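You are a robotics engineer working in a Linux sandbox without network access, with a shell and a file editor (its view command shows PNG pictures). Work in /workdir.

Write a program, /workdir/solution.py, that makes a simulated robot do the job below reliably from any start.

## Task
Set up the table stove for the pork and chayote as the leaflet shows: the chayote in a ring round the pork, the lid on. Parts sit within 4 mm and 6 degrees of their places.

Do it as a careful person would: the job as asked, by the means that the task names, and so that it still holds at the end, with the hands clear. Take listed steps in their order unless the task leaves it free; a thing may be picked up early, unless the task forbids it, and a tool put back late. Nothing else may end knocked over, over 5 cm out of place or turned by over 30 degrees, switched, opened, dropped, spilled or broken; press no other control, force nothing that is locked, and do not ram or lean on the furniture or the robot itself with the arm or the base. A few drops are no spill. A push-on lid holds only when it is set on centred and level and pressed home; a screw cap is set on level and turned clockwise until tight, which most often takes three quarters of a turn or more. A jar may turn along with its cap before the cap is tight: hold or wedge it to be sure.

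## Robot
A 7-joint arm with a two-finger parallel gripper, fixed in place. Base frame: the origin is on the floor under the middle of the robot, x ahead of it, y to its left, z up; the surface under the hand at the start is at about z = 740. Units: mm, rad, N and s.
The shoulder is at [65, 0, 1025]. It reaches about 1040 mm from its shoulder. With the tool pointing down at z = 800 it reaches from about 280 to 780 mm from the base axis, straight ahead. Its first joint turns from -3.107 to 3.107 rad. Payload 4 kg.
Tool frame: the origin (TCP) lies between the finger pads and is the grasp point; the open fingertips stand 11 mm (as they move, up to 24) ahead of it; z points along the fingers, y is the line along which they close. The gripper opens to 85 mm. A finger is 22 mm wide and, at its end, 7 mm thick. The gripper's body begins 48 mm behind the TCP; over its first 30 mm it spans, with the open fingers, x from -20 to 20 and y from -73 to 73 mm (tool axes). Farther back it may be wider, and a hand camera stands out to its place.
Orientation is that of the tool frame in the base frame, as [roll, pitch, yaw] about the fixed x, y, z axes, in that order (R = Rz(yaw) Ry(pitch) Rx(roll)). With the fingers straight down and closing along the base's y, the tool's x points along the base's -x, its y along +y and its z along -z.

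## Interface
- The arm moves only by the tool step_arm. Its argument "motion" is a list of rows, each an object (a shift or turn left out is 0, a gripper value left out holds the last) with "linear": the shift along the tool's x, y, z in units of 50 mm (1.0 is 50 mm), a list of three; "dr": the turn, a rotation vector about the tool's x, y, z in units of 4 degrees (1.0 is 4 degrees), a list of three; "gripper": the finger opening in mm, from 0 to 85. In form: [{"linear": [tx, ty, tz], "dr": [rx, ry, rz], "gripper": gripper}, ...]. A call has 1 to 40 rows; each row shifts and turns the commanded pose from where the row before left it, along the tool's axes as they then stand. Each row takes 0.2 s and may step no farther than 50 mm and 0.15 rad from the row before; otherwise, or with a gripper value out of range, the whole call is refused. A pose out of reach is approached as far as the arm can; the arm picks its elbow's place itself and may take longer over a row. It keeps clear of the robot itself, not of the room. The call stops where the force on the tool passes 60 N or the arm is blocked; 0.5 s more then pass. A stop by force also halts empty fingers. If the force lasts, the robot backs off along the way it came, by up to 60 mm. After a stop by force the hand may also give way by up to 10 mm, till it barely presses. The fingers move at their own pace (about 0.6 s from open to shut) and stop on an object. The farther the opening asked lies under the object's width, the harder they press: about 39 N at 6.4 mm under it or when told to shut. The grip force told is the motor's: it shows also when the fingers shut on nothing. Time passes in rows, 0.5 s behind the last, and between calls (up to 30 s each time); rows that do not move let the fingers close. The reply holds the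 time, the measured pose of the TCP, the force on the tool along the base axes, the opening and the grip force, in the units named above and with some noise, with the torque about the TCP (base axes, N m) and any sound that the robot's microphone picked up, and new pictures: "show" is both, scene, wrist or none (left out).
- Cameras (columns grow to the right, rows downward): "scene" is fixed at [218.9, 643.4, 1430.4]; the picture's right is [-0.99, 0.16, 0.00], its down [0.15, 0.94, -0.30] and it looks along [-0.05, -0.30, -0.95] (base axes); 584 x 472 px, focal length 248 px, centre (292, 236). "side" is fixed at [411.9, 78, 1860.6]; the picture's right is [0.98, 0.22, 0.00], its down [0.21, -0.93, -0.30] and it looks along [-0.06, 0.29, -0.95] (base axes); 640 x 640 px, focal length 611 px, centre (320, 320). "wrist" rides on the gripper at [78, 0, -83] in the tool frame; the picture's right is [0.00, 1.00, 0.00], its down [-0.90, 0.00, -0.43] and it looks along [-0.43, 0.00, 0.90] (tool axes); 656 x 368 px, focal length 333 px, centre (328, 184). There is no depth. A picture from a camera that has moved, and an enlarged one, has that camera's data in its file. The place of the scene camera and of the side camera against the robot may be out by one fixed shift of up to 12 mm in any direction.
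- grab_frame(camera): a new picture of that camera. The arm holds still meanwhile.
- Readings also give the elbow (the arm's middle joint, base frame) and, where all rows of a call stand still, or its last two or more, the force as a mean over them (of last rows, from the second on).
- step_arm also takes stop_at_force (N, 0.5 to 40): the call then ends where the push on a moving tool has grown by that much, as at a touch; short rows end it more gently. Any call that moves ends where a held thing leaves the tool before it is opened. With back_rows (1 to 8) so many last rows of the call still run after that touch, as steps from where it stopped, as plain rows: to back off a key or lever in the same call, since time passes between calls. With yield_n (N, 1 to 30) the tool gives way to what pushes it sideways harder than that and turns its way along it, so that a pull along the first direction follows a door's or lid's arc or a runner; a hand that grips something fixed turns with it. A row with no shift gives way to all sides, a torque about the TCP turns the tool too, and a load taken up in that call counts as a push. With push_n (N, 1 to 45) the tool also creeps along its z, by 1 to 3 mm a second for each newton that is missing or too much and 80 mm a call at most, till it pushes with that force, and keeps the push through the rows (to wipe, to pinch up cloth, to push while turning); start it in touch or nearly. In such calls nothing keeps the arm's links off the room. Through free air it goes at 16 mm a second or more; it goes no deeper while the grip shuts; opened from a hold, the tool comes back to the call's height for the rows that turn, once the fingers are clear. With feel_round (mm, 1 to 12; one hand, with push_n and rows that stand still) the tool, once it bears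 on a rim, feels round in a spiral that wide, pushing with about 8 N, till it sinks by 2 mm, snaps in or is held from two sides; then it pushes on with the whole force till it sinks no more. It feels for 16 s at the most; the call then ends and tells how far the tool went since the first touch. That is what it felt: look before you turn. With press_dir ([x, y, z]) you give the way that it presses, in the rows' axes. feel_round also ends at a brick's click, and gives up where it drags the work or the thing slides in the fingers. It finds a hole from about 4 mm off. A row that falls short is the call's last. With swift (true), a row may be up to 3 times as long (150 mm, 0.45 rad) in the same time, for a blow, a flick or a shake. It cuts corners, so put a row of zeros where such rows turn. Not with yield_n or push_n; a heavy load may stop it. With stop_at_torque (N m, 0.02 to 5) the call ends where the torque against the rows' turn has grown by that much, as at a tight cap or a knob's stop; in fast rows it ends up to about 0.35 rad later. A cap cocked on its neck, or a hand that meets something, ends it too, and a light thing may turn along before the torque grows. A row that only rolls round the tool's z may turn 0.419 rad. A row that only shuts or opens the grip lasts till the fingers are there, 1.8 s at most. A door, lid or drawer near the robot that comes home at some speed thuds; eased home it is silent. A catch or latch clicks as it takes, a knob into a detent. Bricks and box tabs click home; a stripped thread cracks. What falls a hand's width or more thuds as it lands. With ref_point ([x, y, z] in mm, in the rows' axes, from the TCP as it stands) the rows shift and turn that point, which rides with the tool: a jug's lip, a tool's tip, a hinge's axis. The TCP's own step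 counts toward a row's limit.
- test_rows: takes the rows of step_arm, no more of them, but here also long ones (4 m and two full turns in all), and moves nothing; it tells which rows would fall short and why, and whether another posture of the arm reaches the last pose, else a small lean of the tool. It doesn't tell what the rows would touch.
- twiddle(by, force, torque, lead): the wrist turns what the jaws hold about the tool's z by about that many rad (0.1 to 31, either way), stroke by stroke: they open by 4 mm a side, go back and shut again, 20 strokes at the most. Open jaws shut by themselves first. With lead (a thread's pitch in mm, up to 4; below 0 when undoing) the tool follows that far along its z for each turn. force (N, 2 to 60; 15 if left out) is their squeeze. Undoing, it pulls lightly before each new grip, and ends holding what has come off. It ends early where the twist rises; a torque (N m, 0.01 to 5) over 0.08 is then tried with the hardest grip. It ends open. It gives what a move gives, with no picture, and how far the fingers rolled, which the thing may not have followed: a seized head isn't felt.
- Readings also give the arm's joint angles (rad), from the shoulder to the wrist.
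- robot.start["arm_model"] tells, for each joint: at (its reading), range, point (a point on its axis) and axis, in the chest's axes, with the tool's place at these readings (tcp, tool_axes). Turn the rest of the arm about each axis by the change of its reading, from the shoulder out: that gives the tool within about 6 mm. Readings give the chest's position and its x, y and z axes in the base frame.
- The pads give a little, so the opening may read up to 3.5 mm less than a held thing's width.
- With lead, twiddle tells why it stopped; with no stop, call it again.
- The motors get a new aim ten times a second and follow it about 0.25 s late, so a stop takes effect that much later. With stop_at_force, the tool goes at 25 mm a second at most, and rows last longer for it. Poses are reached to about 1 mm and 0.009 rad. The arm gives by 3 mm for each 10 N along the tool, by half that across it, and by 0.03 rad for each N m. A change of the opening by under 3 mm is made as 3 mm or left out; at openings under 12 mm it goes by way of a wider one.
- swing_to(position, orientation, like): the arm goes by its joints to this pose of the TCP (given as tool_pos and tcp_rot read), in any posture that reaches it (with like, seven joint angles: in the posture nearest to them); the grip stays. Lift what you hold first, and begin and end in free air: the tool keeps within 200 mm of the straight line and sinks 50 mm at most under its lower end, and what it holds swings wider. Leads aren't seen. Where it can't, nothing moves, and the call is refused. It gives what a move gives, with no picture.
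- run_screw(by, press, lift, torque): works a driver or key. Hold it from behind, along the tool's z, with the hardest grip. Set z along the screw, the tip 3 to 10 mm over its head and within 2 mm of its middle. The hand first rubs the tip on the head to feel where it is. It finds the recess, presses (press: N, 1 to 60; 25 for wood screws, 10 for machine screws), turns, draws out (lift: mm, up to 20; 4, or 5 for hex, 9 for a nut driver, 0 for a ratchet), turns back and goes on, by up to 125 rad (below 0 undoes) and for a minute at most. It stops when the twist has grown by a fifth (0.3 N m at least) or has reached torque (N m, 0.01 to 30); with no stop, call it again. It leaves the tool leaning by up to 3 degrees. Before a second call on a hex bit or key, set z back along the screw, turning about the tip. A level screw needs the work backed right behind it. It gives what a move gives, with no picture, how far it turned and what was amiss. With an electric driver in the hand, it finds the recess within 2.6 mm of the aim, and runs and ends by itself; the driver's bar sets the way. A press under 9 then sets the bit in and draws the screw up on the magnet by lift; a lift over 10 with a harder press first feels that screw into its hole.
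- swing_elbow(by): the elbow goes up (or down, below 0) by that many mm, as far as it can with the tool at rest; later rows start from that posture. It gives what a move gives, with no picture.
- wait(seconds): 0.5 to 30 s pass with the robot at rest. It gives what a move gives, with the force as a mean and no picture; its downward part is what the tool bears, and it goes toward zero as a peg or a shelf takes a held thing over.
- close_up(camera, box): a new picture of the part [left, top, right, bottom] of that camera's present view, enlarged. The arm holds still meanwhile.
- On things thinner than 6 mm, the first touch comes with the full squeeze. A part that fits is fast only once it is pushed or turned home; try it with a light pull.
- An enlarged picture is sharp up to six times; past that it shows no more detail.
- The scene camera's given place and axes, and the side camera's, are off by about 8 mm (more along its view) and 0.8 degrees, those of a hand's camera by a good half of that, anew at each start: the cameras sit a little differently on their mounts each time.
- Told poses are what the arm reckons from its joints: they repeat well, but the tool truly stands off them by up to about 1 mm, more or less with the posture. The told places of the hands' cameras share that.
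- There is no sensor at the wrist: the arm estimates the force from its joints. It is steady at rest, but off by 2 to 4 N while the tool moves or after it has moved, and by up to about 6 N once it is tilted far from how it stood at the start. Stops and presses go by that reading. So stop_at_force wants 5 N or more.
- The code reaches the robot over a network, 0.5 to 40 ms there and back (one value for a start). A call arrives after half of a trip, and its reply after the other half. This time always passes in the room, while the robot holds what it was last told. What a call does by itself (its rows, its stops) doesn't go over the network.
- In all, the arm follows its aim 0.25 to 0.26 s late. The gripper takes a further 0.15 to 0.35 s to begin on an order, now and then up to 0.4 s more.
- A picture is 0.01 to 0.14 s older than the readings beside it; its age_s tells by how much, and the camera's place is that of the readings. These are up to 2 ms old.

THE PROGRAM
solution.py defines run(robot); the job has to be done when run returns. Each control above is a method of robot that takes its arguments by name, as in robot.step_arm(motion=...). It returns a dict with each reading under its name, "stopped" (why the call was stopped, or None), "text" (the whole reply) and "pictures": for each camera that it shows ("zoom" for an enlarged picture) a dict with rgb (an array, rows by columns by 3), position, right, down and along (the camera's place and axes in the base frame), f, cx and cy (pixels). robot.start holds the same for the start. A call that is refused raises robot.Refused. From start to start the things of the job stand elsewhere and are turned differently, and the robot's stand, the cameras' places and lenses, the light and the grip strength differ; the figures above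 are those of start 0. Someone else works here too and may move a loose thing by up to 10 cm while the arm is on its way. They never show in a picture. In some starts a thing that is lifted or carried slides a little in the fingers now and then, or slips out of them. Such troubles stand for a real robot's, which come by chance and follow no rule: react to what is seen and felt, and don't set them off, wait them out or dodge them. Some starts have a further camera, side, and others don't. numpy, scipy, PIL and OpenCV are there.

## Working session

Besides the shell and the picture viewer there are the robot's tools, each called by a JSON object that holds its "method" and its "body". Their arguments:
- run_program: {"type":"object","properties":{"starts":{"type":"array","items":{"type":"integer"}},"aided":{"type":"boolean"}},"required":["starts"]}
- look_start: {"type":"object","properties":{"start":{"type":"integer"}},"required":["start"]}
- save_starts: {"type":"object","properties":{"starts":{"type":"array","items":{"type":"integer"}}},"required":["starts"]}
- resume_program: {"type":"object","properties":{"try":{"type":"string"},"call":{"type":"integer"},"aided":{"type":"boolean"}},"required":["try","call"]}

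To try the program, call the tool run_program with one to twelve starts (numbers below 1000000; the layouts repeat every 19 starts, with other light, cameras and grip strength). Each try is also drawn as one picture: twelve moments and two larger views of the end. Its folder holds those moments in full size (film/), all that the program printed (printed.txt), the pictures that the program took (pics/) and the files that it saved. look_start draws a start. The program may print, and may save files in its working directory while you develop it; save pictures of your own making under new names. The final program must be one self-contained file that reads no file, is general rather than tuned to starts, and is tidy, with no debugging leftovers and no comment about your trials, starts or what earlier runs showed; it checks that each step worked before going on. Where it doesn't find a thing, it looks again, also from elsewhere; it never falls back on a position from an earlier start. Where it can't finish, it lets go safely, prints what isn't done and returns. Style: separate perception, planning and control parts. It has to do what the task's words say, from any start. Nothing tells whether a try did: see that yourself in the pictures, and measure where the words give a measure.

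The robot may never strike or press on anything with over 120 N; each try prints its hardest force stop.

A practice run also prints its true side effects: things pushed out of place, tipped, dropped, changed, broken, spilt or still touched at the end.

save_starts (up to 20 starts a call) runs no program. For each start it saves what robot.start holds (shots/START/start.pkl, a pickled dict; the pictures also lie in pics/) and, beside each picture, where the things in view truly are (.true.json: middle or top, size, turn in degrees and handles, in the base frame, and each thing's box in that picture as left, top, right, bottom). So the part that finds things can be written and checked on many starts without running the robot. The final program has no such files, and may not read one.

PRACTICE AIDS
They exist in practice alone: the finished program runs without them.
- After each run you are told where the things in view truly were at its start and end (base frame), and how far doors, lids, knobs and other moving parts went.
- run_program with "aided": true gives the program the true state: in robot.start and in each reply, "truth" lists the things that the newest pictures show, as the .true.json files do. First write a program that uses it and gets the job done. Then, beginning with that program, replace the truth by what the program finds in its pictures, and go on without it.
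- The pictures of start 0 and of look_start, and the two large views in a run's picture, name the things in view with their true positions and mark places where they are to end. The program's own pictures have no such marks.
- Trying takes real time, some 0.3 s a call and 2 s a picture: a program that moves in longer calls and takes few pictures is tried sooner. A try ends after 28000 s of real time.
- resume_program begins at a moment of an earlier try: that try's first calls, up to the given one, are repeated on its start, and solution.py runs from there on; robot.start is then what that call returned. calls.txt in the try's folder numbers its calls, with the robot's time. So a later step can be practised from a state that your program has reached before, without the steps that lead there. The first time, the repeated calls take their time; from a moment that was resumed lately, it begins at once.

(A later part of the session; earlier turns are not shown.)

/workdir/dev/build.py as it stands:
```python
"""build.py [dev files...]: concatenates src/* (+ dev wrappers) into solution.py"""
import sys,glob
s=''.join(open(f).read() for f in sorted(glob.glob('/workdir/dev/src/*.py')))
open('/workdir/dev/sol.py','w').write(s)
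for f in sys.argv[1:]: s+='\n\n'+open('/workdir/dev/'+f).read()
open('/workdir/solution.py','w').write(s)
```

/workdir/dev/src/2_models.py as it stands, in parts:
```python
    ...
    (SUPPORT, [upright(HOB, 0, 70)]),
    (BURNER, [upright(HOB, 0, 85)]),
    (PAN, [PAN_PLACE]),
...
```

```bash
cd /workdir; cut -c1-190 runs/013_start1/dev.txt
```

```text
#25   find_part stove 0.58 [547.9 224.4 738.7] y-89.5 t0.9 ERR [-2.5 -5.4 -1.2] yaw -0.5 tilt 1/0
#37 calibrate True 0.91 [-4.15, -2.19, -5.81, 0.25, 0.15, 0.05] [551.3 229.7 740.3] y-89.5 t0.0 ERR [ 0.3 -0.4  0.3] yaw -0.5 tilt 0/0
#37   find_part pan 0.61 [540.4 615.3 747.1] y-90.1 t1.4 ERR [ 3.6 -0.2 -1.4] yaw -0.1 tilt 1/0
#37   find_part cartridge cover 0.79 [ 418.3 -306.5  750. ] y101.1 t0.5 ERR [ 0.4 -0.2 -0. ] yaw 0.1 tilt 0/0
#37   find_part lid 0.82 [562.5 -88.7 750.3] y-0.0 t0.2 
#37   find_part pan support 0.67 [361.9 -65.1 750.3] y89.8 t0.2 ERR [ 0.8 -0.   0.3] yaw -0.2 tilt 0/0
#37   find_part gas cartridge 0.78 [353.1 467.1 782.6] y-90.4 t0.2 ERR [ 1.1 -0.9 -0.4] yaw -0.4 tilt 0/2
#37   find_part burner head 0.53 [ 610.6 -291.3  752.9] y1.5 t18.3 ERR [-0.2 -0.6  2.5] yaw 0.5 tilt 18/0
#43   find_food chayote piece 0.84 [312.4 181.3 764.5] y6.6 t0.0 ERR [0.4 0.3 0.5] yaw -1.4 tilt 0/0
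#43   find_food chayote piece 0.88 [312.8 230.  764.4] y-8.7 t0.0 ERR [ 0.8 -0.   0.4] yaw -0.7 tilt 0/0
#43   find_food pork piece 0.87 [312.3 131.8 758.4] y0.4 t0.0 ERR [ 0.3 -0.2 -0.6] yaw 0.4 tilt 0/0
#50   find_food chayote piece 0.89 [312.2 327.8 764.6] y6.9 t0.0 ERR [ 0.2 -0.2  0.6] yaw -1.1 tilt 0/0
#50   find_food chayote piece 0.89 [312.3 279.  764.6] y-0.7 t0.0 ERR [0.3 0.  0.6] yaw -0.7 tilt 0/0
#57   find_food chayote piece 0.88 [376.5 181.3 764.8] y-0.7 t0.0 ERR [0.5 0.3 0.8] yaw -0.7 tilt 0/0
#57   find_food chayote piece 0.86 [376.4 230.  764.8] y6.9 t0.0 ERR [0.4 0.  0.8] yaw -1.1 tilt 0/0
#63   find_food chayote piece 0.90 [376.5 327.7 764.1] y-0.6 t0.0 ERR [ 0.5 -0.3  0.1] yaw -0.6 tilt 0/0
#63   find_food chayote piece 0.88 [376.5 278.9 764.1] y-8.6 t0.0 ERR [ 0.5 -0.1  0.1] yaw -0.6 tilt 0/0
#70   find_food pork piece 0.88 [388.3  67.7 758.7] y66.6 t0.0 ERR [ 81.3 -10.3  -0.3] yaw 20.6 tilt 0/0
#76   find_food pork piece 0.85 [307.2  78.  758.7] y45.2 t0.0 ERR [ 0.2  0.  -0.3] yaw -0.8 tilt 0/0
#82  inspect gas cartridge [78] [352.1 467.8 782.7] y-90.7 t0.0 ERR [ 0.1 -0.2 -0.3] yaw -0.7 tilt 0/2
#82 TRANSFER gas cartridge cost 6.8/0.0 w 66.6 open 85 lean 0/0 reach 564/527 [-0.  12.  12.8] 55.0
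#85   glance gas car 0.87 [-0.4 -0.   0.1  0.2 -0.   0.1]
#87   glance gas car 0.88 [-0.4 -0.   0.3  0.2  0.   0.1]
#88   close 0.0 -> 66.0 43.5
#91   glance gas car 0.89 [-0.5 -0.   0.4  0.2  0.   0.2]
#91   put change [-0.4 -0.1 -1.1 -0.1 -0.1  0.3] hold ERR [ 0.2 -0.3 -0.8] yaw -0.0 tilt 0/2
#94   set_down [ 1.   0.1 -0.9] 66.0 43.0 [-1.5, 0.0, 0.4]
#103  inspect gas cartridge [87] [552.4 134.3 784.9] y-89.6 t0.0 ERR [ 0.4 -0.7 -0.1] yaw -0.6 tilt 0/3
#103  => misfit 1.6 0.1 [-0.6  1.4 -0.4] ERR [ 0.4 -0.7 -0.1] yaw -0.6 tilt 0/3 [87] 
#110  inspect cartridge cover [84] [ 418.4 -306.   749.9] y101.0 t0.0 ERR [ 0.4 -0.  -0.1] yaw -0.0 tilt 0/0
#110 TRANSFER cartridge cover cost 0.4/0.0 w 14.0 open 38 lean 0/0 reach 470/524 [19.   0.  77.2] 55.0
#114   glance cartrid 0.96 [ 0.2  0.1 -0.3  0.2 -0.2 -0. ]
#116   glance cartrid 0.91 [-0.1 -0.3 -0.2  0.2 -0.  -0. ]
#117   close 0.0 -> 14.0 43.8
#120   glance cartrid 0.76 [-0.1 -0.2 -6.8 -0.3  0.  -0.1]
#120   put change [-1.   0.  -7.  -0.2  0.3 -0. ] hold ERR [-0.1  0.2  0.3] yaw 0.3 tilt 1/0
#123   set_down [0.6 0.  0.4] 14.0 43.9 [0.8, 0.0, -0.2]
#132  inspect cartridge cover [81] [553.1 136.1 774. ] y-89.5 t0.6 ERR [ 0.1  0.4 -0. ] yaw -0.5 tilt 1/0
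#132  => misfit 1.1 0.6 [0.1 1.1 0. ] ERR [ 0.1  0.4 -0. ] yaw -0.5 tilt 1/0 [81] 
#139  inspect pan support [65] [361.5 -65.  750.7] y179.9 t0.0 ERR [0.5 0.  0.7] yaw -0.1 tilt 0/0
#139 TRANSFER pan support cost 0.2/0.0 w 5.8 open 28 lean 0/0 reach 294/532 [37.5 37.5 42.7] 55.0
#143   glance pan sup 0.72 [ 0.5 -0.3  0.   0.1  0.3  0.1]
#145   glance pan sup 0.76 [ 0.5 -0.4 -0.1  0.1  0.3  0.1]
#146   close 0.0 -> 6.0 43.1
#149   glance pan sup 0.71 [ 1.4  0.3 -2.5  1.8 -1.3  0.2]
#149   put change [-1.1 -0.2 -0.8  0.1  2.2 -0.1] hold ERR [0.1 0.5 0.4] yaw 0.3 tilt 2/2
#152   set_down [0.2 0.8 0.4] 6.0 43.0 [0.2, 0.1, -2.6]
#161  inspect pan support [56] [550.6 280.5 810.3] y-179.2 t0.0 ERR [ 0.6 -0.5  0.3] yaw -0.2 tilt 0/0
#161  => misfit 0.9 0.3 [-0.9 -0.3  0.1] ERR [ 0.6 -0.5  0.3] yaw -0.2 tilt 0/0 [56] 
#168  inspect burner head [80] [ 609.4 -289.2  750.6] y1.0 t0.0 ERR [ 0.4 -0.2  0.6] yaw 0.0 tilt 0/0
#168 TRANSFER burner head cost 1.1/1.0 w 55.0 open 72 lean 0/0 reach 624/581 [ 0.   0.  23.2] 55.0
#172   glance burner  0.76 [-0.4  0.8 -1.3  0.2  0.5 -0. ]
#174   glance burner  0.91 [-0.2  0.6 -0.6 -0.1  0.2  0. ]
#175   close 0.0 -> 54.8 43.3
#178   glance burner  0.77 [-0.6 -0.6 -0.6 -0.3 -0.2 -0. ]
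#178   put change [-0.  -0.1  0.5  0.1 -0.6 -0.2] hold ERR [ 0.5 -0.   0.6] yaw 0.2 tilt 1/0
#180   set_down [ 0.6  0.1 -4.5] 54.8 43.9 [-1.8, -1.7, 4.7]
#190  inspect burner head [68] [551.5 279.8 820.5] y30.7 t0.0 ERR [ 0.5 -0.2  0.5] yaw -0.3 tilt 0/0
#190  => misfit 4.8 0.0 [-0.1  0.6 -4.8] ERR [ 0.5 -0.2  0.5] yaw -0.3 tilt 0/0 [68] 
#196  inspect burner head [67] [551.4 280.  820.3] y30.7 t0.0 ERR [ 0.4 -0.   0.3] yaw -0.3 tilt 0/0
#196 TRANSFER burner head cost 1.1/1.0 w 55.0 open 72 lean 0/0 reach 580/581 [ 0.   0.  23.2] 55.0
#200   glance burner  0.85 [ 0.5  0.3  0.2 -0.1 -0.3 -0. ]
#202   glance burner  0.89 [-0.2  0.6 -0.3 -0.   0.4  0. ]
#203   close 0.0 -> 54.8 43.2
#206   glance burner  0.85 [-0.6 -0.1 -0.3 -0.8  0.5  0. ]
#206   put change [ 0.1  0.1 -0.3  0.8 -0.3 -0. ] hold ERR [ 0.6 -0.1  0.3] yaw 0.2 tilt 1/1
#208 !! set_down FAILED [-0.3 -0.5 -5. ] 54.8 43.9 [-0.3, 0.0, 4.1]
#214 !! put back
#220 !! stove [551.6 229.1 740.3] y-89.6 t0.0
#226  inspect burner head [67] [551.6 279.2 820.8] y30.6 t0.0 ERR [0.6 0.2 0.8] yaw -0.4 tilt 0/0
#226 TRANSFER burner head cost 1.1/1.0 w 55.0 open 72 lean 0/0 reach 580/581 [ 0.   0.  23.2] 55.0
#230   glance burner  0.86 [ 0.5  0.2 -0.4  0.1 -0.7  0. ]
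#232   glance burner  0.88 [-0.1  0.5 -0.8 -0.1  0.3  0. ]
#233   close 0.0 -> 54.8 43.3
#236   glance burner  0.81 [-1.1  0.4 -1.  -0.4  0.3 -0. ]
#236   put change [ 1.  -0.  -0.6 -0.  -0.   0.3] hold ERR [0.2 0.2 0.3] yaw -0.4 tilt 0/1
#238 !! set_down FAILED [ 0.1 -0.2 -4.9] 54.8 43.6 [-0.9, -1.0, 4.6]
#244 !! put back
#250 !! stove [551.6 229.4 740.3] y-89.6 t0.0
#256  inspect burner head [66] [550.6 278.7 820.3] y30.7 t0.0 ERR [ 0.6 -0.3  0.3] yaw -0.3 tilt 0/0
#256 TRANSFER burner head cost 1.1/1.0 w 55.0 open 72 lean 0/0 reach 579/581 [ 0.   0.  23.2] 55.0
#260   glance burner  0.88 [ 0.5  0.3 -0.   0.  -0.6 -0. ]
#262   glance burner  0.89 [-0.3  0.7 -0.5 -0.   0.3  0. ]
#263   close 0.0 -> 54.8 43.2
#266   glance burner  0.83 [-0.   0.5 -0.4 -0.5  0.1  0. ]
#266   put change [-1.3 -0.1 -0.2  0.4 -0.6  0.2] hold ERR [0.8 0.1 0.1] yaw -0.3 tilt 1/0
#268 !! set_down FAILED [ 0.2  0.2 -4.7] 54.8 43.8 [1.2, 0.1, 4.4]
#274 !! put back
#280 !! stove [551.6 229.4 740.3] y-89.6 t0.0
#286  inspect burner head [67] [551.5 278.6 820.5] y30.6 t0.0 ERR [ 0.5 -0.4  0.5] yaw -0.4 tilt 0/0
#286 TRANSFER burner head cost 1.1/1.0 w 55.0 open 72 lean 0/0 reach 579/581 [ 0.   0.  23.2] 55.0
#290   glance burner  0.87 [ 0.3  0.4  0.1 -0.1 -0.3 -0. ]
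#292   glance burner  0.91 [-0.2  0.6 -0.6 -0.   0.5 -0. ]
#293   close 0.0 -> 54.8 43.9
#296   glance burner  0.86 [-0.   0.9 -0.6  0.2 -0.   0. ]
#296   put change [ 0.3 -0.3 -0.2 -0.5 -0.4  0.1] hold ERR [ 0.3 -0.7  0.6] yaw -0.4 tilt 1/1
#298 !! set_down FAILED [-0.4  0.2 -4.9] 54.8 42.9 [0.4, -0.1, 4.5]
#304 !! put back
#310 !! stove [551.4 229.2 740.3] y-89.6 t0.0
#316  inspect burner head [68] [551.4 279.3 820.6] y30.6 t0.0 ERR [ 0.4 -0.7  0.6] yaw -0.4 tilt 0/0
#316 TRANSFER burner head cost 1.1/1.0 w 55.0 open 72 lean 0/0 reach 580/580 [ 0.   0.  23.2] 55.0
#320   glance burner  0.88 [ 0.6  0.4 -0.2 -0.1 -0.7 -0. ]
#322   glance burner  0.89 [-0.2  0.8 -0.6 -0.1  0.3  0. ]
#323   close 0.0 -> 54.8 43.8
#326   glance burner  0.76 [ 0.4  1.2 -0.4  0.3 -0.2 -0. ]
#326   put change [ 0.1 -0.3  0.  -0.3 -0.7  0. ] hold ERR [0.1 0.1 0.8] yaw 0.1 tilt 1/0
#328 !! set_down FAILED [-0.5 -0.5 -4.6] 54.8 44.0 [-0.2, -1.1, 5.0]
#334 !! put back
#340 !! stove [551.5 229.2 740.3] y-89.6 t0.0
#346  inspect burner head [69] [551.6 279.9 820.3] y30.7 t0.0 ERR [ 0.6 -0.1  0.3] yaw -0.3 tilt 0/0
#346 TRANSFER burner head cost 1.1/1.0 w 55.0 open 72 lean 0/0 reach 580/581 [ 0.   0.  23.2] 55.0
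#350   glance burner  0.87 [ 0.5  0.3  0.2 -0.  -0.6 -0. ]
#352   glance burner  0.90 [-0.1  0.6 -0.4 -0.1  0.4  0. ]
#353   close 0.0 -> 54.8 43.9
#356   glance burner  0.86 [-0.3  0.8 -0.4 -0.3  0.2  0. ]
#356   put change [ 0.3 -0.1 -0.4  0.  -0.3 -0.1] hold ERR [0.2 0.2 0.4] yaw 0.2 tilt 0/0
#358 !! set_down FAILED [ 0.4 -0.4 -4.8] 54.8 44.0 [-0.6, -0.1, 3.5]
#364 !! put back
#370 !! stove [551.5 229.4 740.3] y-89.6 t0.0
#376  inspect burner head [69] [551.  279.7 820.5] y30.6 t0.0 ERR [ 0.  -0.3  0.5] yaw -0.4 tilt 0/0
#376 TRANSFER burner head cost 1.1/1.0 w 55.0 open 72 lean 0/0 reach 580/581 [ 0.   0.  23.2] 55.0
#380   glance burner  0.86 [ 0.2  0.4  0.1 -0.1 -0.6 -0. ]
#382   glance burner  0.89 [-0.3  0.8 -0.5 -0.1  0.3  0. ]
#383   close 0.0 -> 54.8 43.7
#386   glance burner  0.79 [-0.7  0.4 -0.5 -0.7  0.1 -0. ]
#386   put change [ 0.5 -0.1 -0.7  0.6 -0.2  0.2] hold ERR [0.6 0.3 0.8] yaw -0.3 tilt 1/0
#388 !! set_down FAILED [ 0.2  0.5 -4.8] 54.8 44.1 [0.3, -0.7, 4.1]
#394 !! put back
#400 !! stove [551.6 229.5 740.3] y-89.6 t0.0
#406  inspect burner head [67] [550.3 279.6 820.6] y30.7 t0.0 ERR [ 0.3 -0.4  0.6] yaw -0.3 tilt 0/0
#406 TRANSFER burner head cost 1.1/1.0 w 55.0 open 72 lean 0/0 reach 579/581 [ 0.   0.  23.2] 55.0
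#410   glance burner  0.88 [ 0.5  0.4 -0.2 -0.  -0.6 -0. ]
#412   glance burner  0.89 [-0.2  0.8 -0.6  0.   0.2 -0. ]
#413   close 0.0 -> 54.8 43.6
#416   glance burner  0.84 [-0.3  0.3 -0.4 -0.8  0.6  0. ]
#416   put change [-1.  -0.  -0.5  0.9 -0.1 -0.1] hold ERR [ 1.  -0.1  0.9] yaw 0.2 tilt 1/1
#418 !! set_down FAILED [ 0.6 -0.3 -4.6] 54.8 43.8 [-1.1, -0.2, 5.4]
#424 !! put back
#430 !! stove [551.5 229.3 740.2] y-89.5 t0.0
#436  inspect burner head [68] [550.7 279.6 820.5] y30.7 t0.0 ERR [ 0.7 -0.4  0.5] yaw -0.3 tilt 0/0
#436 TRANSFER burner head cost 1.1/1.0 w 55.0 open 72 lean 0/0 reach 579/580 [ 0.   0.  23.2] 55.0
#440   glance burner  0.88 [ 0.3  0.4  0.  -0.2 -0.6 -0. ]
#442   glance burner  0.92 [-0.5  0.5 -0.7 -0.   0.4  0. ]
#443   close 0.0 -> 54.8 44.3
#446   glance burner  0.85 [-0.6  0.3 -0.7 -0.3  0.3  0. ]
#446   put change [-0.7  0.2 -0.7  0.2 -0.1  0.1] hold ERR [ 0.1 -0.6  1.1] yaw -0.3 tilt 0/0
#448 !! set_down FAILED [ 0.2  1.  -4.6] 54.8 43.8 [-0.9, -0.6, 2.3]
#454 !! put back
#460 !! stove [551.5 229.4 740.2] y-89.5 t0.0
#466  inspect burner head [67] [550.3 279.2 820.7] y30.7 t0.0 ERR [0.3 0.2 0.7] yaw -0.3 tilt 0/0
#466 TRANSFER burner head cost 1.1/1.0 w 55.0 open 72 lean 0/0 reach 579/581 [ 0.   0.  23.2] 55.0
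#470   glance burner  0.88 [ 0.5  0.4 -0.2 -0.  -0.7  0. ]
#472   glance burner  0.90 [-0.2  0.5 -0.7 -0.1  0.3  0. ]
#473   close 0.0 -> 54.8 43.9
#476   glance burner  0.77 [-0.1  0.2 -0.6 -0.5 -0.  -0. ]
#476   put change [ 0.6  0.2  1.   0.6 -0.2 -0. ] hold ERR [0.7 0.  1.1] yaw -0.3 tilt 1/0
#478   set_down [ 0.1 -0.4 -4.5] 54.8 44.1 [-0.6, -1.2, 4.5]
#487  inspect burner head [67] [550.9 278.9 820.2] y30.3 t0.0 ERR [-0.1 -0.1  0.2] yaw 0.3 tilt 0/0
#487  => misfit 5.0 0.0 [ 0.5 -0.2 -5. ] ERR [-0.1 -0.1  0.2] yaw 0.3 tilt 0/0 [67] 
#494  inspect burner head [66] [550.9 278.8 820.5] y30.3 t0.0 ERR [-0.1 -0.2  0.5] yaw 0.3 tilt 0/0
#494 TRANSFER burner head cost 1.1/1.0 w 55.0 open 72 lean 0/0 reach 579/581 [ 0.   0.  23.2] 55.0
#498   glance burner  0.85 [ 0.5  0.5 -0.  -0.1 -0.8 -0. ]
#500   glance burner  0.90 [-0.2  0.6 -0.6 -0.1  0.2  0. ]
#501   close 0.0 -> 54.8 44.1
#504   glance burner  0.85 [-0.1  1.  -0.7  0.3 -0.   0. ]
#504   put change [ 0.9 -0.3 -1.  -0.4 -0.1  0.2] hold ERR [ 0.3 -0.6  0. ] yaw -0.2 tilt 0/1
#506 !! set_down FAILED [-0.7  0.3 -5. ] 54.8 43.5 [-0.4, 1.0, 3.5]
#512 !! put back
#519 !! stove [551.5 229.2 740.2] y-89.5 t0.0
Not done: burner head, pan, chayote piece, pork piece, lid (a burner head would not go into its place).
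#519 END t 951.3 cpu 134 pics 172
```

View /workdir/runs/013_start1/film.png

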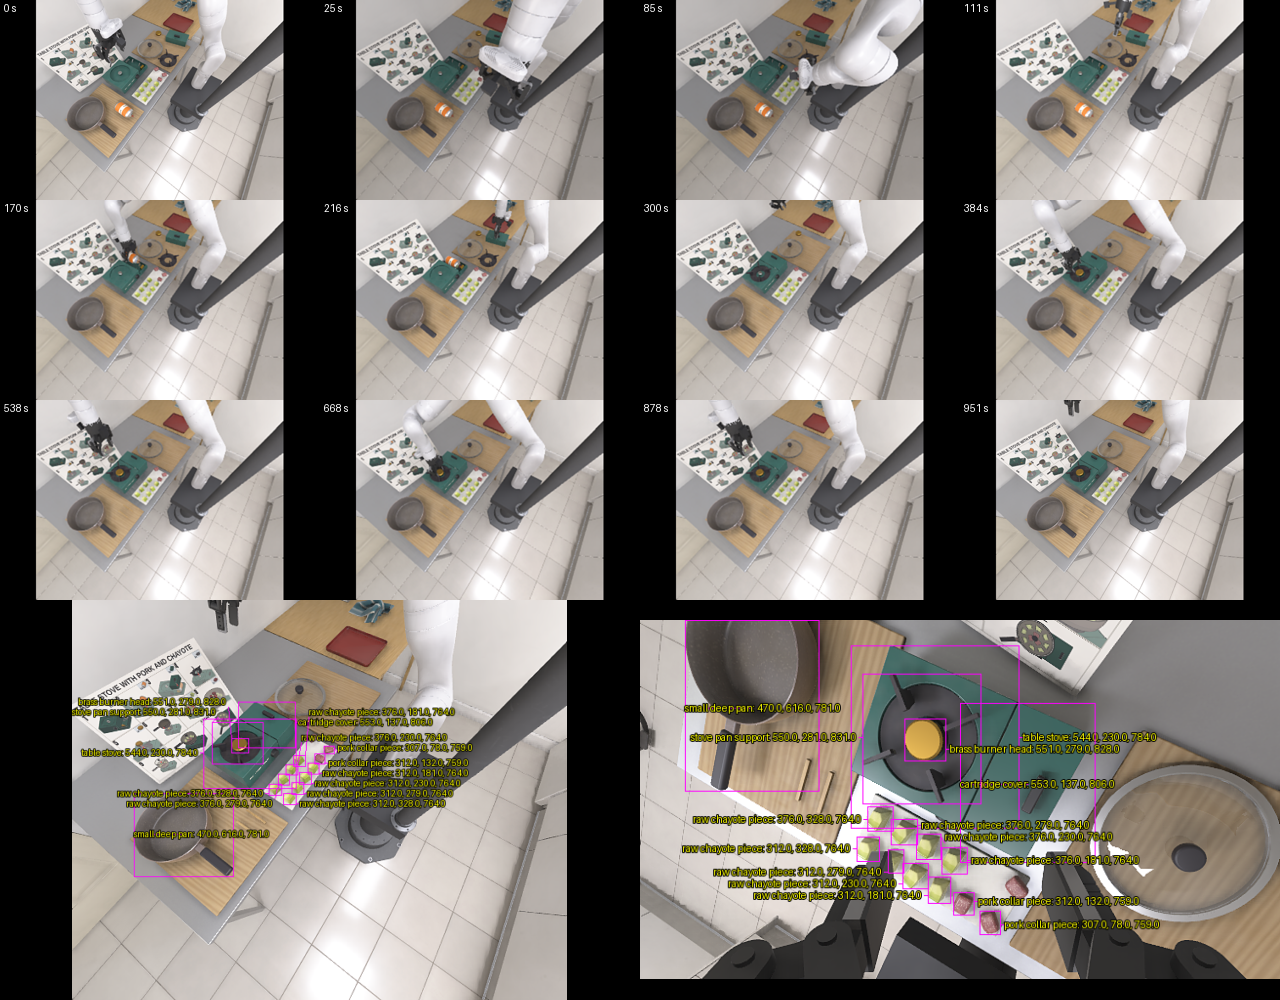

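```bash
cd /workdir/dev; sed -i 's/(BURNER, \[upright(HOB, 0, 85)\])/(BURNER, [upright(HOB, 0, 80)])/' src/2_models.py
cat > rep.sh <<'EOF'
#!/bin/bash
# rep.sh RUNPREFIX : compact report
for d in /workdir/runs/$1*; do echo "== $d"; grep -E "!!|NOPLAN|REFUSED|Trace|Error|END|Not done|=> " $d/dev.txt | sed -E 's/ +/ /g; s/\[ /[/g; s/ \]/]/g; s/\[[0-9, ]*\] *$//' | cut -c1-150; done
EOF
chmod +x rep.sh; python build.py logwrap.py trace.py
```

```text
(no output)
```

{"method": "run_program", "body": {"starts": [1,14], "aided": true}}

```text
start 1: the program ran to its end; ended at 1965 s after 745 calls; force stops 0; side effects: none; picture: runs/014_start1/film.png
truly, at the start (base frame, mm): table stove middle [544.0, 230.0, 784.0], turned -89.0 degrees; gas cartridge middle [352.0, 468.0, 783.0], turned -90.0 degrees; cartridge cover middle [418.0, -306.0, 782.0], turned 101.0 degrees; stove pan support middle [361.0, -65.0, 771.0], turned -90.0 degrees; brass burner head middle [609.0, -289.0, 758.0], turned -19.0 degrees; small deep pan middle [470.0, 616.0, 781.0], turned -90.0 degrees; raw chayote piece middle [376.0, 328.0, 764.0], turned 0.0 degrees; raw chayote piece middle [312.0, 328.0, 764.0], turned 8.0 degrees; raw chayote piece middle [376.0, 279.0, 764.0], turned -8.0 degrees; raw chayote piece middle [312.0, 279.0, 764.0], turned 0.0 degrees; raw chayote piece middle [376.0, 230.0, 764.0], turned 8.0 degrees; raw chayote piece middle [312.0, 230.0, 764.0], turned -8.0 degrees; raw chayote piece middle [376.0, 181.0, 764.0], turned 0.0 degrees; raw chayote piece middle [312.0, 181.0, 764.0], turned 8.0 degrees; pork collar piece middle [307.0, 78.0, 759.0], turned 46.0 degrees; pork collar piece middle [312.0, 132.0, 759.0], turned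 0.0 degrees
truly, at the end (base frame, mm): table stove middle [544.0, 230.0, 784.0], turned -89.0 degrees; gas cartridge middle [551.0, 135.0, 785.0], turned -90.0 degrees; cartridge cover middle [552.0, 136.0, 806.0], turned -90.0 degrees; stove pan support middle [552.0, 281.0, 831.0], turned -90.0 degrees; brass burner head middle [551.0, 280.0, 828.0], turned 16.0 degrees; small deep pan middle [510.0, 334.0, 883.0], turned -138.0 degrees; raw chayote piece middle [376.0, 328.0, 764.0], turned 0.0 degrees; raw chayote piece middle [620.0, 279.0, 871.0], turned 88.0 degrees; raw chayote piece middle [376.0, 279.0, 764.0], turned -8.0 degrees; raw chayote piece middle [599.0, 329.0, 871.0], turned 138.0 degrees; raw chayote piece middle [376.0, 230.0, 764.0], turned 8.0 degrees; raw chayote piece middle [552.0, 346.0, 871.0], turned -178.0 degrees; raw chayote piece middle [376.0, 181.0, 764.0], turned 0.0 degrees; raw chayote piece middle [600.0, 233.0, 871.0], turned 47.0 degrees; pork collar piece middle [307.0, 78.0, 759.0], turned 46.0 degrees; pork collar piece middle [312.0, 132.0, 759.0], turned 0.0 degrees

start 14: the program ran to its end; ended at 1651 s after 758 calls; force stops 0; side effects: none; picture: runs/014_start14/film.png
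truly, at the start (base frame, mm): table stove middle [420.0, 590.0, 784.0], turned -45.0 degrees; gas cartridge middle [113.0, 614.0, 783.0], turned -43.0 degrees; cartridge cover middle [595.0, 76.0, 780.0], turned -157.0 degrees; stove pan support middle [478.0, 245.0, 771.0], turned -45.0 degrees; brass burner head middle [747.0, 255.0, 758.0], turned 42.0 degrees; small deep pan middle [85.0, 802.0, 781.0], turned -43.0 degrees; raw chayote piece middle [211.0, 533.0, 764.0], turned 45.0 degrees; raw chayote piece middle [166.0, 488.0, 764.0], turned 53.0 degrees; raw chayote piece middle [246.0, 499.0, 764.0], turned 37.0 degrees; raw chayote piece middle [200.0, 453.0, 764.0], turned 45.0 degrees; raw chayote piece middle [280.0, 464.0, 764.0], turned 53.0 degrees; raw chayote piece middle [254.0, 406.0, 764.0], turned -38.0 degrees; raw chayote piece middle [315.0, 429.0, 764.0], turned 45.0 degrees; raw chayote piece middle [346.0, 263.0, 759.0], turned 48.0 degrees; pork collar piece middle [349.0, 394.0, 759.0], turned 37.0 degrees; pork collar piece middle [268.0, 327.0, 755.0], turned 43.0 degrees
truly, at the end (base frame, mm): table stove middle [420.0, 590.0, 784.0], turned -45.0 degrees; gas cartridge middle [494.0, 528.0, 785.0], turned -45.0 degrees; cartridge cover middle [493.0, 529.0, 806.0], turned -45.0 degrees; stove pan support middle [392.0, 630.0, 831.0], turned 45.0 degrees; brass burner head middle [390.0, 629.0, 828.0], turned 87.0 degrees; small deep pan middle [323.0, 637.0, 883.0], turned -94.0 degrees; raw chayote piece middle [211.0, 533.0, 764.0], turned 45.0 degrees; raw chayote piece middle [166.0, 488.0, 764.0], turned 53.0 degrees; raw chayote piece middle [246.0, 499.0, 764.0], turned 37.0 degrees; raw chayote piece middle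 [200.0, 453.0, 764.0], turned 45.0 degrees; raw chayote piece middle [280.0, 464.0, 764.0], turned 53.0 degrees; raw chayote piece middle [254.0, 406.0, 764.0], turned -38.0 degrees; raw chayote piece middle [315.0, 429.0, 764.0], turned 45.0 degrees; raw chayote piece middle [346.0, 263.0, 759.0], turned 48.0 degrees; pork collar piece middle [349.0, 394.0, 759.0], turned 37.0 degrees; pork collar piece middle [268.0, 327.0, 755.0], turned 43.0 degrees
```

```bash
/workdir/dev/rep.sh 014
```

```text
== /workdir/runs/014_start1
#103 => misfit 0.9 0.4 [-0.8 0.1 -0.2] ERR [0.1 -0.5 0.1] yaw 0.1 tilt 0/2 
#132 => misfit 0.4 0.7 [0.3 0.3 0.] ERR [0.2 0.2 0.] yaw 0.2 tilt 1/0 
#160 => misfit 1.5 0.3 [-0.8 1.2 -0.2] ERR [0.1 -0.5 0.1] yaw 0.2 tilt 0/0 
#189 => misfit 0.6 0.0 [0.2 0.6 -0.] ERR [0.5 -0.5 0.3] yaw 0.3 tilt 0/0 
#217 => misfit 3.4 0.5 [-2.5 0.4 -2.2] ERR [0.8 -1.1 -1.9] yaw -0.0 tilt 0/0 
#245 => misfit 3.2 0.1 [-2.6 0.4 -1.8] ERR [0.5 -0.5 -1.5] yaw -0.7 tilt 0/0 
#263 !! set_down FAILED [0.1 0.2 -5.4] 2.8 39.3 [0.8, -0.6, -0.3]
#269 !! put back
#275 !! stove [551.4 229.2 740.3] y-89.5 t0.0
#303 => misfit 1.7 3.6 [-1.5 0.4 0.6] ERR [-0.5 -0.2 0.7] yaw -1.2 tilt 0/0 
#333 => misfit 1.8 4.8 [-1.4 1.1 0.5] ERR [0. -0.7 0.6] yaw -1.4 tilt 0/0 
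#359 => misfit 0.5 1.8 [0.2 0.2 0.4] ERR [0.5 -0.9 0.5] yaw -0.8 tilt 0/0 
#386 => misfit 1.3 1.1 [-0.2 0.9 1.] ERR [-0.3 -0.2 1.1] yaw -0.5 tilt 0/0 
#396 !! transfer raised Moved() None None None
#408 !! transfer raised Moved() None None None
#420 !! transfer raised Moved() None None None
#432 !! transfer raised Moved() None None None
#444 !! transfer raised Moved() None None None
#456 !! transfer raised Moved() None None None
#468 !! transfer raised Moved() None None None
#480 !! transfer raised Moved() None None None
#492 !! transfer raised Moved() None None None
#504 !! transfer raised Moved() None None None
#516 !! transfer raised Moved() None None None
#528 !! transfer raised Moved() None None None
#540 !! transfer raised Moved() None None None
#571 => misfit 2.6 1.8 [-0.4 2.4 0.7] ERR [0.3 -0.9 0.8] yaw 0.2 tilt 0/0 
#581 !! transfer raised Moved() None None None
#593 !! transfer raised Moved() None None None
#604 !! transfer raised Moved() None None None
#616 !! transfer raised Moved() None None None
#627 !! transfer raised Moved() None None None
#639 !! transfer raised Moved() None None None
#650 !! transfer raised Moved() None None None
#661 !! transfer raised Moved() None None None
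#672 !! transfer raised Moved() None None None
#684 !! transfer raised Moved() None None None
#695 !! transfer raised Moved() None None None
#707 !! transfer raised Moved() None None None
#719 !! transfer raised Moved() None None None
#731 !! transfer raised Moved() None None None
#743 !! transfer raised Moved() None None None
Not done: chayote piece, pork piece, lid (a chayote piece would not go into its place).
#745 END t 1965.3 cpu 570 pics 257
== /workdir/runs/014_start14
REFUSED swing_to it found no way there; nothing moved
REFUSED swing_to it found no way there; nothing moved
#101 !! put back
#107 !! stove [426.3 595.8 741.7] y-44.4 t0.0
#129 !! put back
#135 !! stove [426.3 595.8 741.7] y-44.4 t0.0
#157 !! put back
#163 !! stove [426.3 595.7 741.7] y-44.4 t0.0
#190 => misfit 2.1 0.2 [-1. 0.7 -1.7] ERR [-0.1 1. -0.] yaw 0.4 tilt 0/7 
#218 => misfit 1.3 0.0 [0.9 0.2 -1.] ERR [0.9 0.7 0.4] yaw 0.6 tilt 0/0 
#247 => misfit 1.9 0.0 [0.2 1.1 -1.5] ERR [0.5 1.3 0.2] yaw 0.6 tilt 0/0 
#274 => misfit 2.0 1.1 [-0.2 0. -2.] ERR [0.5 1.7 -0.4] yaw -0.3 tilt 1/0 
#292 !! set_down FAILED [0.3 0.6 -4.6] 2.9 35.7 [-0.3, -1.8, 0.0]
#298 !! put back
#305 !! stove [426.2 595.7 741.7] y-44.5 t0.0
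#333 => misfit 2.8 0.8 [-0.7 2. -1.9] ERR [2. 0.9 -0.6] yaw 0.1 tilt 1/0 
#363 => misfit 5.2 0.4 [-4.8 1.2 -1.4] ERR [1.6 1.4 0.1] yaw -0.3 tilt 0/0 
#392 => misfit 3.8 0.6 [-2.9 1.5 -1.9] ERR [1.8 1.3 -0.3] yaw -0.2 tilt 1/0 
#402 !! transfer raised Moved() None None None
#413 !! transfer raised Moved() None None None
#424 !! transfer raised Moved() None None None
#435 !! transfer raised Moved() None None None
#446 !! transfer raised Moved() None None None
#457 !! transfer raised Moved() None None None
#468 !! transfer raised Moved() None None None
#479 !! transfer raised Moved() None None None
#490 !! transfer raised Moved() None None None
#501 !! transfer raised Moved() None None None
#512 !! transfer raised Moved() None None None
#523 !! transfer raised Moved() None None None
#534 !! transfer raised Moved() None None None
#545 !! transfer raised Moved() None None None
#556 !! transfer raised Moved() None None None
#567 !! transfer raised Moved() None None None
#578 !! transfer raised Moved() None None None
#589 !! transfer raised Moved() None None None
#600 !! transfer raised Moved() None None None
#611 !! transfer raised Moved() None None None
#622 !! transfer raised Moved() None None None
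#633 !! transfer raised Moved() None None None
#644 !! transfer raised Moved() None None None
#655 !! transfer raised Moved() None None None
#666 !! transfer raised Moved() None None None
#677 !! transfer raised Moved() None None None
#688 !! transfer raised Moved() None None None
#699 !! transfer raised Moved() None None None
#710 !! transfer raised Moved() None None None
#721 !! transfer raised Moved() None None None
#732 !! transfer raised Moved() None None None
#743 !! transfer raised Moved() None None None
#754 !! transfer raised Moved() None None None
Not done: chayote piece, pork piece, lid (a chayote piece would not go into its place).
#756 END t 1651.4 cpu 382 pics 271
```

```bash
cd /workdir/runs; sq(){ sed -E 's/ +/ /g; s/\[ /[/g; s/ \]/]/g' | cut -c1-170; }; awk -F'[# ]' '$2>=196 && $2<=410' 014_start1/dev.txt | sq; echo; awk -F'[# ]' '($2<=105) || ($2>=280 && $2<=415)' 014_start14/dev.txt | sq
```

```text
#199 glance pan 0.81 [0.1 -0.9 1.6 -0.3 0. -0.1]
#201 glance pan 0.81 [0.7 -0.4 1.2 -0.1 -0.2 -0.1]
#202 close 0.0 -> 2.8 39.8
#205 glance pan 0.76 [-1.8 -3.3 0.5 -0.5 -0.4 2.2]
#205 put change [0.4 -0.2 0.9 0.4 -0.6 2.1] hold ERR [-0.1 -1.4 -3.4] yaw -1.3 tilt 1/3
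#208 set_down [-0.8 0.3 -3.1] 2.8 39.9 [-0.3, -0.6, -2.8]
#217 inspect pan [71] [553. 281. 850.1] y-139.0 t0.0 ERR [0.8 -1.1 -1.9] yaw -0.0 tilt 0/0
#217 => misfit 3.4 0.5 [-2.5 0.4 -2.2] ERR [0.8 -1.1 -1.9] yaw -0.0 tilt 0/0 [71] 
#223 inspect pan [71] [553. 281. 850.4] y-139.0 t0.0 ERR [0.7 -1.1 -1.6] yaw 0.0 tilt 0/0
#223 TRANSFER pan cost 3.1/1.2 w 3.5 open 26 lean 9/9 reach 515/515 [53.9 -93.4 58.3] 55.0
#227 glance pan 0.71 [-0.2 1.7 1. 0.1 0.2 0.1]
#229 glance pan 0.76 [0.8 -1.2 -2.4 -2.1 -0.3 -0.4]
#230 close 0.0 -> 2.8 39.1
#233 glance pan 0.78 [-2.6 -2.2 -0.5 -0.5 -0.3 1.6]
#233 put change [0.5 0.6 -0.4 2.2 0.2 2.6] hold ERR [-0.1 -1.4 -2.9] yaw -0.9 tilt 2/3
#236 set_down [0.7 0.9 -3.1] 2.8 40.2 [-0.5, -0.9, 3.2]
#245 inspect pan [71] [553.2 281. 850.5] y-139.7 t0.0 ERR [0.5 -0.5 -1.5] yaw -0.7 tilt 0/0
#245 => misfit 3.2 0.1 [-2.6 0.4 -1.8] ERR [0.5 -0.5 -1.5] yaw -0.7 tilt 0/0 [71] 
#251 inspect pan [71] [553.5 280.9 850.5] y-139.7 t0.0 ERR [0.8 -0.7 -1.5] yaw -0.7 tilt 0/0
#251 TRANSFER pan cost 3.1/1.2 w 3.5 open 26 lean 9/9 reach 517/515 [53.9 -93.4 58.3] 55.0
#255 glance pan 0.72 [-0.5 1.2 1. 0.1 0.2 0.1]
#257 glance pan 0.76 [1.8 -2.2 0. -1.9 -0.6 -0.8]
#258 close 0.0 -> 2.8 39.5
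#261 glance pan 0.78 [-2.8 -2.6 -1.2 -0.7 0.4 1.8]
#261 put change [1.1 -0.5 -2.7 2.5 -1. 2.8] hold ERR [0.9 -1.3 -5.2] yaw -0.5 tilt 2/3
#263 !! set_down FAILED [0.1 0.2 -5.4] 2.8 39.3 [0.8, -0.6, -0.3]
#269 !! put back
#275 !! stove [551.4 229.2 740.3] y-89.5 t0.0
#281 inspect chayote piece [87, 83] [312.2 327.5 764.6] y7.0 t0.0 ERR [0.2 -0.5 0.6] yaw -1.0 tilt 0/0
#281 TRANSFER chayote piece cost 4.3/0.0 w 26.5 open 38 lean 5/11 reach 440/595 [-0.9 1.5 19.6] 55.0
#285 glance chayote 0.90 [-0.4 0.2 -1. 1. -0.1 0.]
#287 glance chayote 0.77 [-0.5 0.3 -1.1 0.5 -0.7 -0.5]
#288 close 22.2 -> 24.8 12.6
#291 glance chayote 0.80 [-0.2 1.1 -1. -2. 0.2 1.1]
#291 put change [-0.6 1.6 -0.2 2.6 0.6 1.5] hold ERR [-0.7 -0.1 0.6] yaw 1.4 tilt 9/6
#291 glance pan 0.58 [-3.4 -1.9 0. 1.7 3. -0.1]
#293 set_down [-0.2 -0.9 0.9] 24.8 11.6 [0.4, -0.7, 0.9]
#303 => misfit 1.7 3.6 [-1.5 0.4 0.6] ERR [-0.5 -0.2 0.7] yaw -1.2 tilt 0/0 [87] 
#310 inspect chayote piece [85, 85] [312.3 279. 764.5] y-1.0 t0.0 ERR [0.3 -0. 0.5] yaw -1.0 tilt 0/0
#310 TRANSFER chayote piece cost 4.3/0.0 w 26.5 open 38 lean 5/11 reach 404/595 [-0.9 1.5 19.6] 55.0
#314 glance chayote 0.87 [-0.2 0.1 -0.8 0.8 -0.2 0.]
#316 glance chayote 0.78 [-0.8 0.1 -1.5 0.8 -0.7 -0.4]
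#317 close 22.2 -> 25.2 15.6
#321 glance chayote 0.79 [-0.4 0.8 -0.7 -1.3 0.2 1.2]
#321 put change [-0.7 0. 0.7 -0.6 0.8 1.7] hold ERR [-1.4 -0.7 1.8] yaw 0.7 tilt 9/6
#321 glance pan 0.76 [-4.3 -0.7 1.1 -1.5 -0.5 0.1]
#323 set_down [0.4 -0.2 0.6] 25.2 15.3 [0.5, -0.6, 2.6]
#333 => misfit 1.8 4.8 [-1.4 1.1 0.5] ERR [0. -0.7 0.6] yaw -1.4 tilt 0/0 [89, 86] 
#339 inspect chayote piece [90, 88] [599.8 326.4 871.8] y131.5 t0.0 ERR [-0.2 -0.6 0.8] yaw -0.5 tilt 0/0
#339 TRANSFER chayote piece cost 7.1/2.5 w 25.4 open 31 lean 5/8 reach 629/613 [-0.9 1.4 23.2] 55.0
#342 glance chayote 0.90 [0.2 -0.5 -1.1 1.5 -0.7 -0.6]
#344 glance chayote 0.85 [0.7 -0.5 -2. 1.4 0.5 -0.3]
#345 close 21.1 -> 23.6 15.8
#348 glance chayote 0.71 [0.2 -0.7 -1.5 -0.2 -0.6 -2.6]
#348 put change [-1. -0.7 0.2 -1.5 1.1 -2.6] hold ERR [0.8 -0.4 1.1] yaw -2.1 tilt 5/2
#348 glance pan 0.86 [-4.7 -0.7 1.2 0.4 0.6 -0.]
#350 set_down [-0.4 -0.2 0.7] 24.0 13.5 [0.0, -0.9, 2.6]
#359 => misfit 0.5 1.8 [0.2 0.2 0.4] ERR [0.5 -0.9 0.5] yaw -0.8 tilt 0/0 [90, 80] 
#365 inspect chayote piece [84, 87, 88] [312.2 181.4 764.5] y6.5 t0.0 ERR [0.2 0.4 0.5] yaw -1.5 tilt 0/0
#365 TRANSFER chayote piece cost 5.4/1.2 w 25.3 open 36 lean 0/9 reach 318/596 [-1.1 -0.9 23.2] 55.0
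#369 glance chayote 0.77 [-0.3 0.3 -0.9 1.3 -0.3 -0.9]
#371 glance chayote 0.75 [-0.3 0.2 -0.9 -0.7 -0.9 0.]
#372 close 21.0 -> 23.6 11.8
#375 glance chayote 0.75 [0.2 0.6 -0.4 -0.9 0. -2.7]
#375 put change [1.2 0.9 -0.6 0.2 -3.1 -2.7] hold ERR [-0.4 1.3 1.1] yaw -2.1 tilt 10/11
#375 glance pan 0.82 [-3.4 -1. -0.1 0.8 0.5 -0.2]
#377 set_down [0. 0.4 1.4] 23.6 11.2 [-0.4, -1.0, 4.4]
#386 => misfit 1.3 1.1 [-0.2 0.9 1.] ERR [-0.3 -0.2 1.1] yaw -0.5 tilt 0/0 [89, 87, 89] 
#392 inspect chayote piece [84] [312.5 230.1 764.5] y-9.0 t0.0 ERR [0.5 0.1 0.5] yaw -1.0 tilt 0/0
#392 TRANSFER chayote piece cost 4.9/0.0 w 26.5 open 38 lean 5/11 reach 371/592 [-0.9 1.5 19.6] 55.0
#396 glance chayote 0.92 [-0.1 -0.7 -1.7 1.5 -1.2 0.7]
#396 !! transfer raised Moved() None None None
#405 inspect chayote piece [91] [312.5 230. 764.4] y-8.6 t0.0 ERR [0.5 0. 0.4] yaw -0.6 tilt 0/0
#405 TRANSFER chayote piece cost 4.9/0.0 w 26.5 open 38 lean 5/11 reach 371/592 [-0.9 1.5 19.6] 55.0
#408 glance chayote 0.91 [-0.1 -0.7 -1.9 1.5 -1. 0.1]
#408 !! transfer raised Moved() None None None

#26 find_part stove 0.43 [429.7 673.9 740.4] y46.1 t0.9 ERR [14.3 78.5 0.3] yaw 91.1 tilt 1/0
#38 calibrate True 0.88 [-1.15, 3.81, -0.18, -0.05, -0.03, 0.38] [426. 595.8 741.7] y-44.4 t0.0 ERR [1.1 0.8 1.7] yaw 0.6 tilt 0/0
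#38 find_part pan 0.62 [133. 855.6 750.4] y-43.7 t1.1 ERR [1. 4.3 -0.9] yaw -0.7 tilt 1/0
#38 find_part cartridge cover 0.60 [593.5 77.4 748.4] y-157.2 t4.4 ERR [0.9 0.7 0.3] yaw -0.2 tilt 4/4
#38 find_part lid 0.64 [637.4 371.8 750.2] y0.0 t0.6 
#38 find_part pan support 0.49 [479.4 245.5 750.8] y45.6 t1.2 ERR [1.1 0.8 0.8] yaw 0.6 tilt 1/0
#38 find_part gas cartridge 0.71 [113. 615.2 784.2] y-43.6 t0.5 ERR [-0. 1.2 1.2] yaw -0.6 tilt 0/2
#38 find_part burner head 0.54 [749.9 256.1 749.9] y0.3 t8.4 ERR [1.9 1.7 -0.2] yaw 0.3 tilt 8/0
#44 find_food chayote piece 0.66 [347.3 264. 756.6] y47.5 t27.3 ERR [1.3 1. -2.4] yaw -0.5 tilt 27/25
#50 find_food chayote piece 0.76 [315.5 431.1 762.4] y44.9 t0.0 ERR [0.5 2.1 -1.6] yaw -0.1 tilt 0/0
#50 find_food chayote piece 0.69 [280.3 465.6 762.5] y52.6 t0.0 ERR [0.3 1.6 -1.5] yaw -0.4 tilt 0/0
#50 find_food pork piece 0.74 [350.4 396. 757.] y37.2 t0.0 ERR [1.4 2. -2.] yaw 0.2 tilt 0/0
#56 find_food chayote piece 0.74 [211.2 534.4 763.2] y44.1 t0.0 ERR [0.2 1.4 -0.8] yaw -0.9 tilt 0/0
#56 find_food chayote piece 0.74 [246.2 499.9 763.3] y36.3 t0.0 ERR [0.2 0.9 -0.7] yaw -0.7 tilt 0/0
#62 find_food chayote piece 0.80 [166.2 489. 762.2] y51.9 t0.0 ERR [0.2 1. -1.8] yaw -1.1 tilt 0/0
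#62 find_food chayote piece 0.81 [201.4 454.4 762.1] y44.2 t0.0 ERR [1.4 1.4 -1.9] yaw -0.8 tilt 0/0
#68 find_food chayote piece 0.77 [254.6 407.7 762.3] y-38.5 t0.0 ERR [0.6 1.7 -1.7] yaw -0.5 tilt 0/0
#74 find_food pork piece 0.73 [268.1 327.9 752.] y44.7 t36.1 ERR [0.1 0.9 -3.] yaw 1.7 tilt 36/32
#80 find_food pork piece 0.77 [384.4 361.2 756.8] y52.8 t0.0 ERR [35.4 -32.8 -2.2] yaw 15.8 tilt 0/0
#86 inspect gas cartridge [66] [112.8 615.1 782.6] y-43.2 t0.0 ERR [-0.2 1.1 -0.4] yaw -0.2 tilt 0/2
#86 TRANSFER gas cartridge cost 7.3/0.0 w 66.6 open 85 lean 0/0 reach 632/700 [-0. 12. 12.8] 55.0
#89 glance gas car 0.86 [-0.2 -0.5 1.8 0.4 -0. 0.1]
#91 glance gas car 0.88 [-0.3 -0.7 1.7 0.4 0. 0.2]
#92 close 0.0 -> 66.1 39.9
#95 glance gas car 0.92 [-0.4 -0.8 1.8 0.4 0. 0.1]
#95 put change None hold ERR [0.6 0.7 -0.7] yaw -0.3 tilt 0/2
#101 !! put back
#280 inspect pan [69] [132.1 853.4 748.] y-43.1 t0.0 ERR [0.9 2.2 -2.] yaw -0.1 tilt 0/0
#280 TRANSFER pan cost 3.7/1.2 w 3.5 open 26 lean 9/9 reach 708/625 [53.9 -93.4 58.3] 55.0
#284 glance pan 0.83 [0.1 -2.5 3.8 -0.4 0.4 -0.]
#286 glance pan 0.71 [2. -2.8 1. -2. 0.6 -0.9]
#287 close 0.0 -> 2.9 35.7
#290 glance pan 0.73 [-1. -3.8 1.2 -1.2 -1.1 2.1]
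#290 put change [0.8 -1.3 0.5 0.6 1.5 3.2] hold ERR [1. 0.5 -4.2] yaw 0.5 tilt 2/3
#292 !! set_down FAILED [0.3 0.6 -4.6] 2.9 35.7 [-0.3, -1.8, 0.0]
#298 !! put back
#305 !! stove [426.2 595.7 741.7] y-44.5 t0.0
#311 inspect pan [71] [128. 857.3 748.] y-39.7 t0.0 ERR [0.9 2.4 -2.] yaw 0.3 tilt 0/0
#311 TRANSFER pan cost 4.0/1.2 w 3.5 open 26 lean 9/9 reach 710/625 [53.9 -93.4 58.3] 55.0
#315 glance pan 0.65 [1.2 -0.7 2.7 -0.1 1. -0.5]
#317 glance pan 0.69 [1.3 -2.5 1.2 -1.8 1.4 -0.8]
#318 close 0.0 -> 2.9 35.4
#321 glance pan 0.72 [-1. -3.9 1.3 -0.9 -0.9 2.3]
#321 put change [0.7 -1.5 2.9 0. 1.6 3.2] hold ERR [1.3 -0.1 -3.5] yaw 0.3 tilt 2/3
#323 set_down [-0.7 -1.1 -4.3] 2.9 35.6 [-1.0, -0.2, 1.1]
#333 inspect pan [67] [392.5 631.3 851.8] y-94.9 t0.6 ERR [2. 0.9 -0.6] yaw 0.1 tilt 1/0
#333 => misfit 2.8 0.8 [-0.7 2. -1.9] ERR [2. 0.9 -0.6] yaw 0.1 tilt 1/0 [67] 
#340 inspect pan [67] [392.7 630.9 851.8] y-94.8 t0.0 ERR [2.4 0.5 -0.2] yaw 0.2 tilt 0/0
#340 TRANSFER pan cost 3.2/1.2 w 3.5 open 26 lean 9/9 reach 626/625 [53.9 -93.4 58.3] 55.0
#344 glance pan 0.74 [0.2 0.3 0.8 0.4 0.2 0.2]
#346 glance pan 0.74 [1. -3.5 -2.7 -2.2 -0.3 -0.1]
#347 close 0.0 -> 3.2 36.1
#350 glance pan 0.74 [-2.5 -4.8 -0.5 -1.1 -1.1 2.2]
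#350 put change [0.2 -1.2 1.9 1.2 0.6 2.1] hold ERR [1.4 -0.8 -0.1] yaw -0.6 tilt 2/3
#353 set_down [-0.8 0.7 -1.2] 3.2 35.6 [0.3, -1.3, -3.5]
#363 inspect pan [65] [392. 635.5 852.3] y-94.3 t0.4 ERR [1.6 1.4 0.1] yaw -0.3 tilt 0/0
#363 => misfit 5.2 0.4 [-4.8 1.2 -1.4] ERR [1.6 1.4 0.1] yaw -0.3 tilt 0/0 [65] 
#369 inspect pan [68] [392. 635.3 852.1] y-94.5 t0.8 ERR [1.5 1.3 -0.5] yaw -0.5 tilt 1/0
#369 TRANSFER pan cost 3.3/1.2 w 3.5 open 26 lean 10/9 reach 624/625 [53.9 -93.4 58.3] 55.0
#373 glance pan 0.72 [-0.1 0.2 1.4 -0.3 -0.3 0.4]
#375 glance pan 0.77 [1.3 -3. -2.6 -2.6 -0.9 0.]
#376 close 0.0 -> 2.9 35.2
#379 glance pan 0.72 [-1.5 -3.3 0.2 -1. -1.3 1.8]
#379 put change [1.1 -0.1 2.5 2. 0.6 2.2] hold ERR [1.4 0.1 -0.1] yaw -1.2 tilt 2/3
#382 set_down [-1. -0.2 -2.3] 2.9 35.5 [0.0, -1.0, -4.1]
#392 inspect pan [66] [392.2 633.6 851.8] y-94.2 t0.5 ERR [1.8 1.3 -0.3] yaw -0.2 tilt 1/0
#392 => misfit 3.8 0.6 [-2.9 1.5 -1.9] ERR [1.8 1.3 -0.3] yaw -0.2 tilt 1/0 [66] 
#398 inspect chayote piece [81, 81] [165.7 488.8 762.5] y52.0 t0.0 ERR [-0.3 0.8 -1.5] yaw -1.0 tilt 0/0
#398 TRANSFER chayote piece cost 6.5/0.0 w 26.5 open 38 lean 5/17 reach 518/704 [-0.9 1.5 19.6] 55.0
#402 glance chayote 0.91 [-1.5 0.6 1.1 2.1 -1.7 0.]
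#402 !! transfer raised Moved() None None None
#410 inspect chayote piece [79, 79] [166.2 489.3 762.1] y52.0 t0.0 ERR [0.2 1.3 -1.9] yaw -1.0 tilt 0/0
#410 TRANSFER chayote piece cost 6.5/0.0 w 26.5 open 38 lean 5/17 reach 519/704 [-0.9 1.5 19.6] 55.0
#413 glance chayote 0.89 [-2.4 0.1 1.2 1.7 -1.4 -0.1]
#413 !! transfer raised Moved() None None None
```

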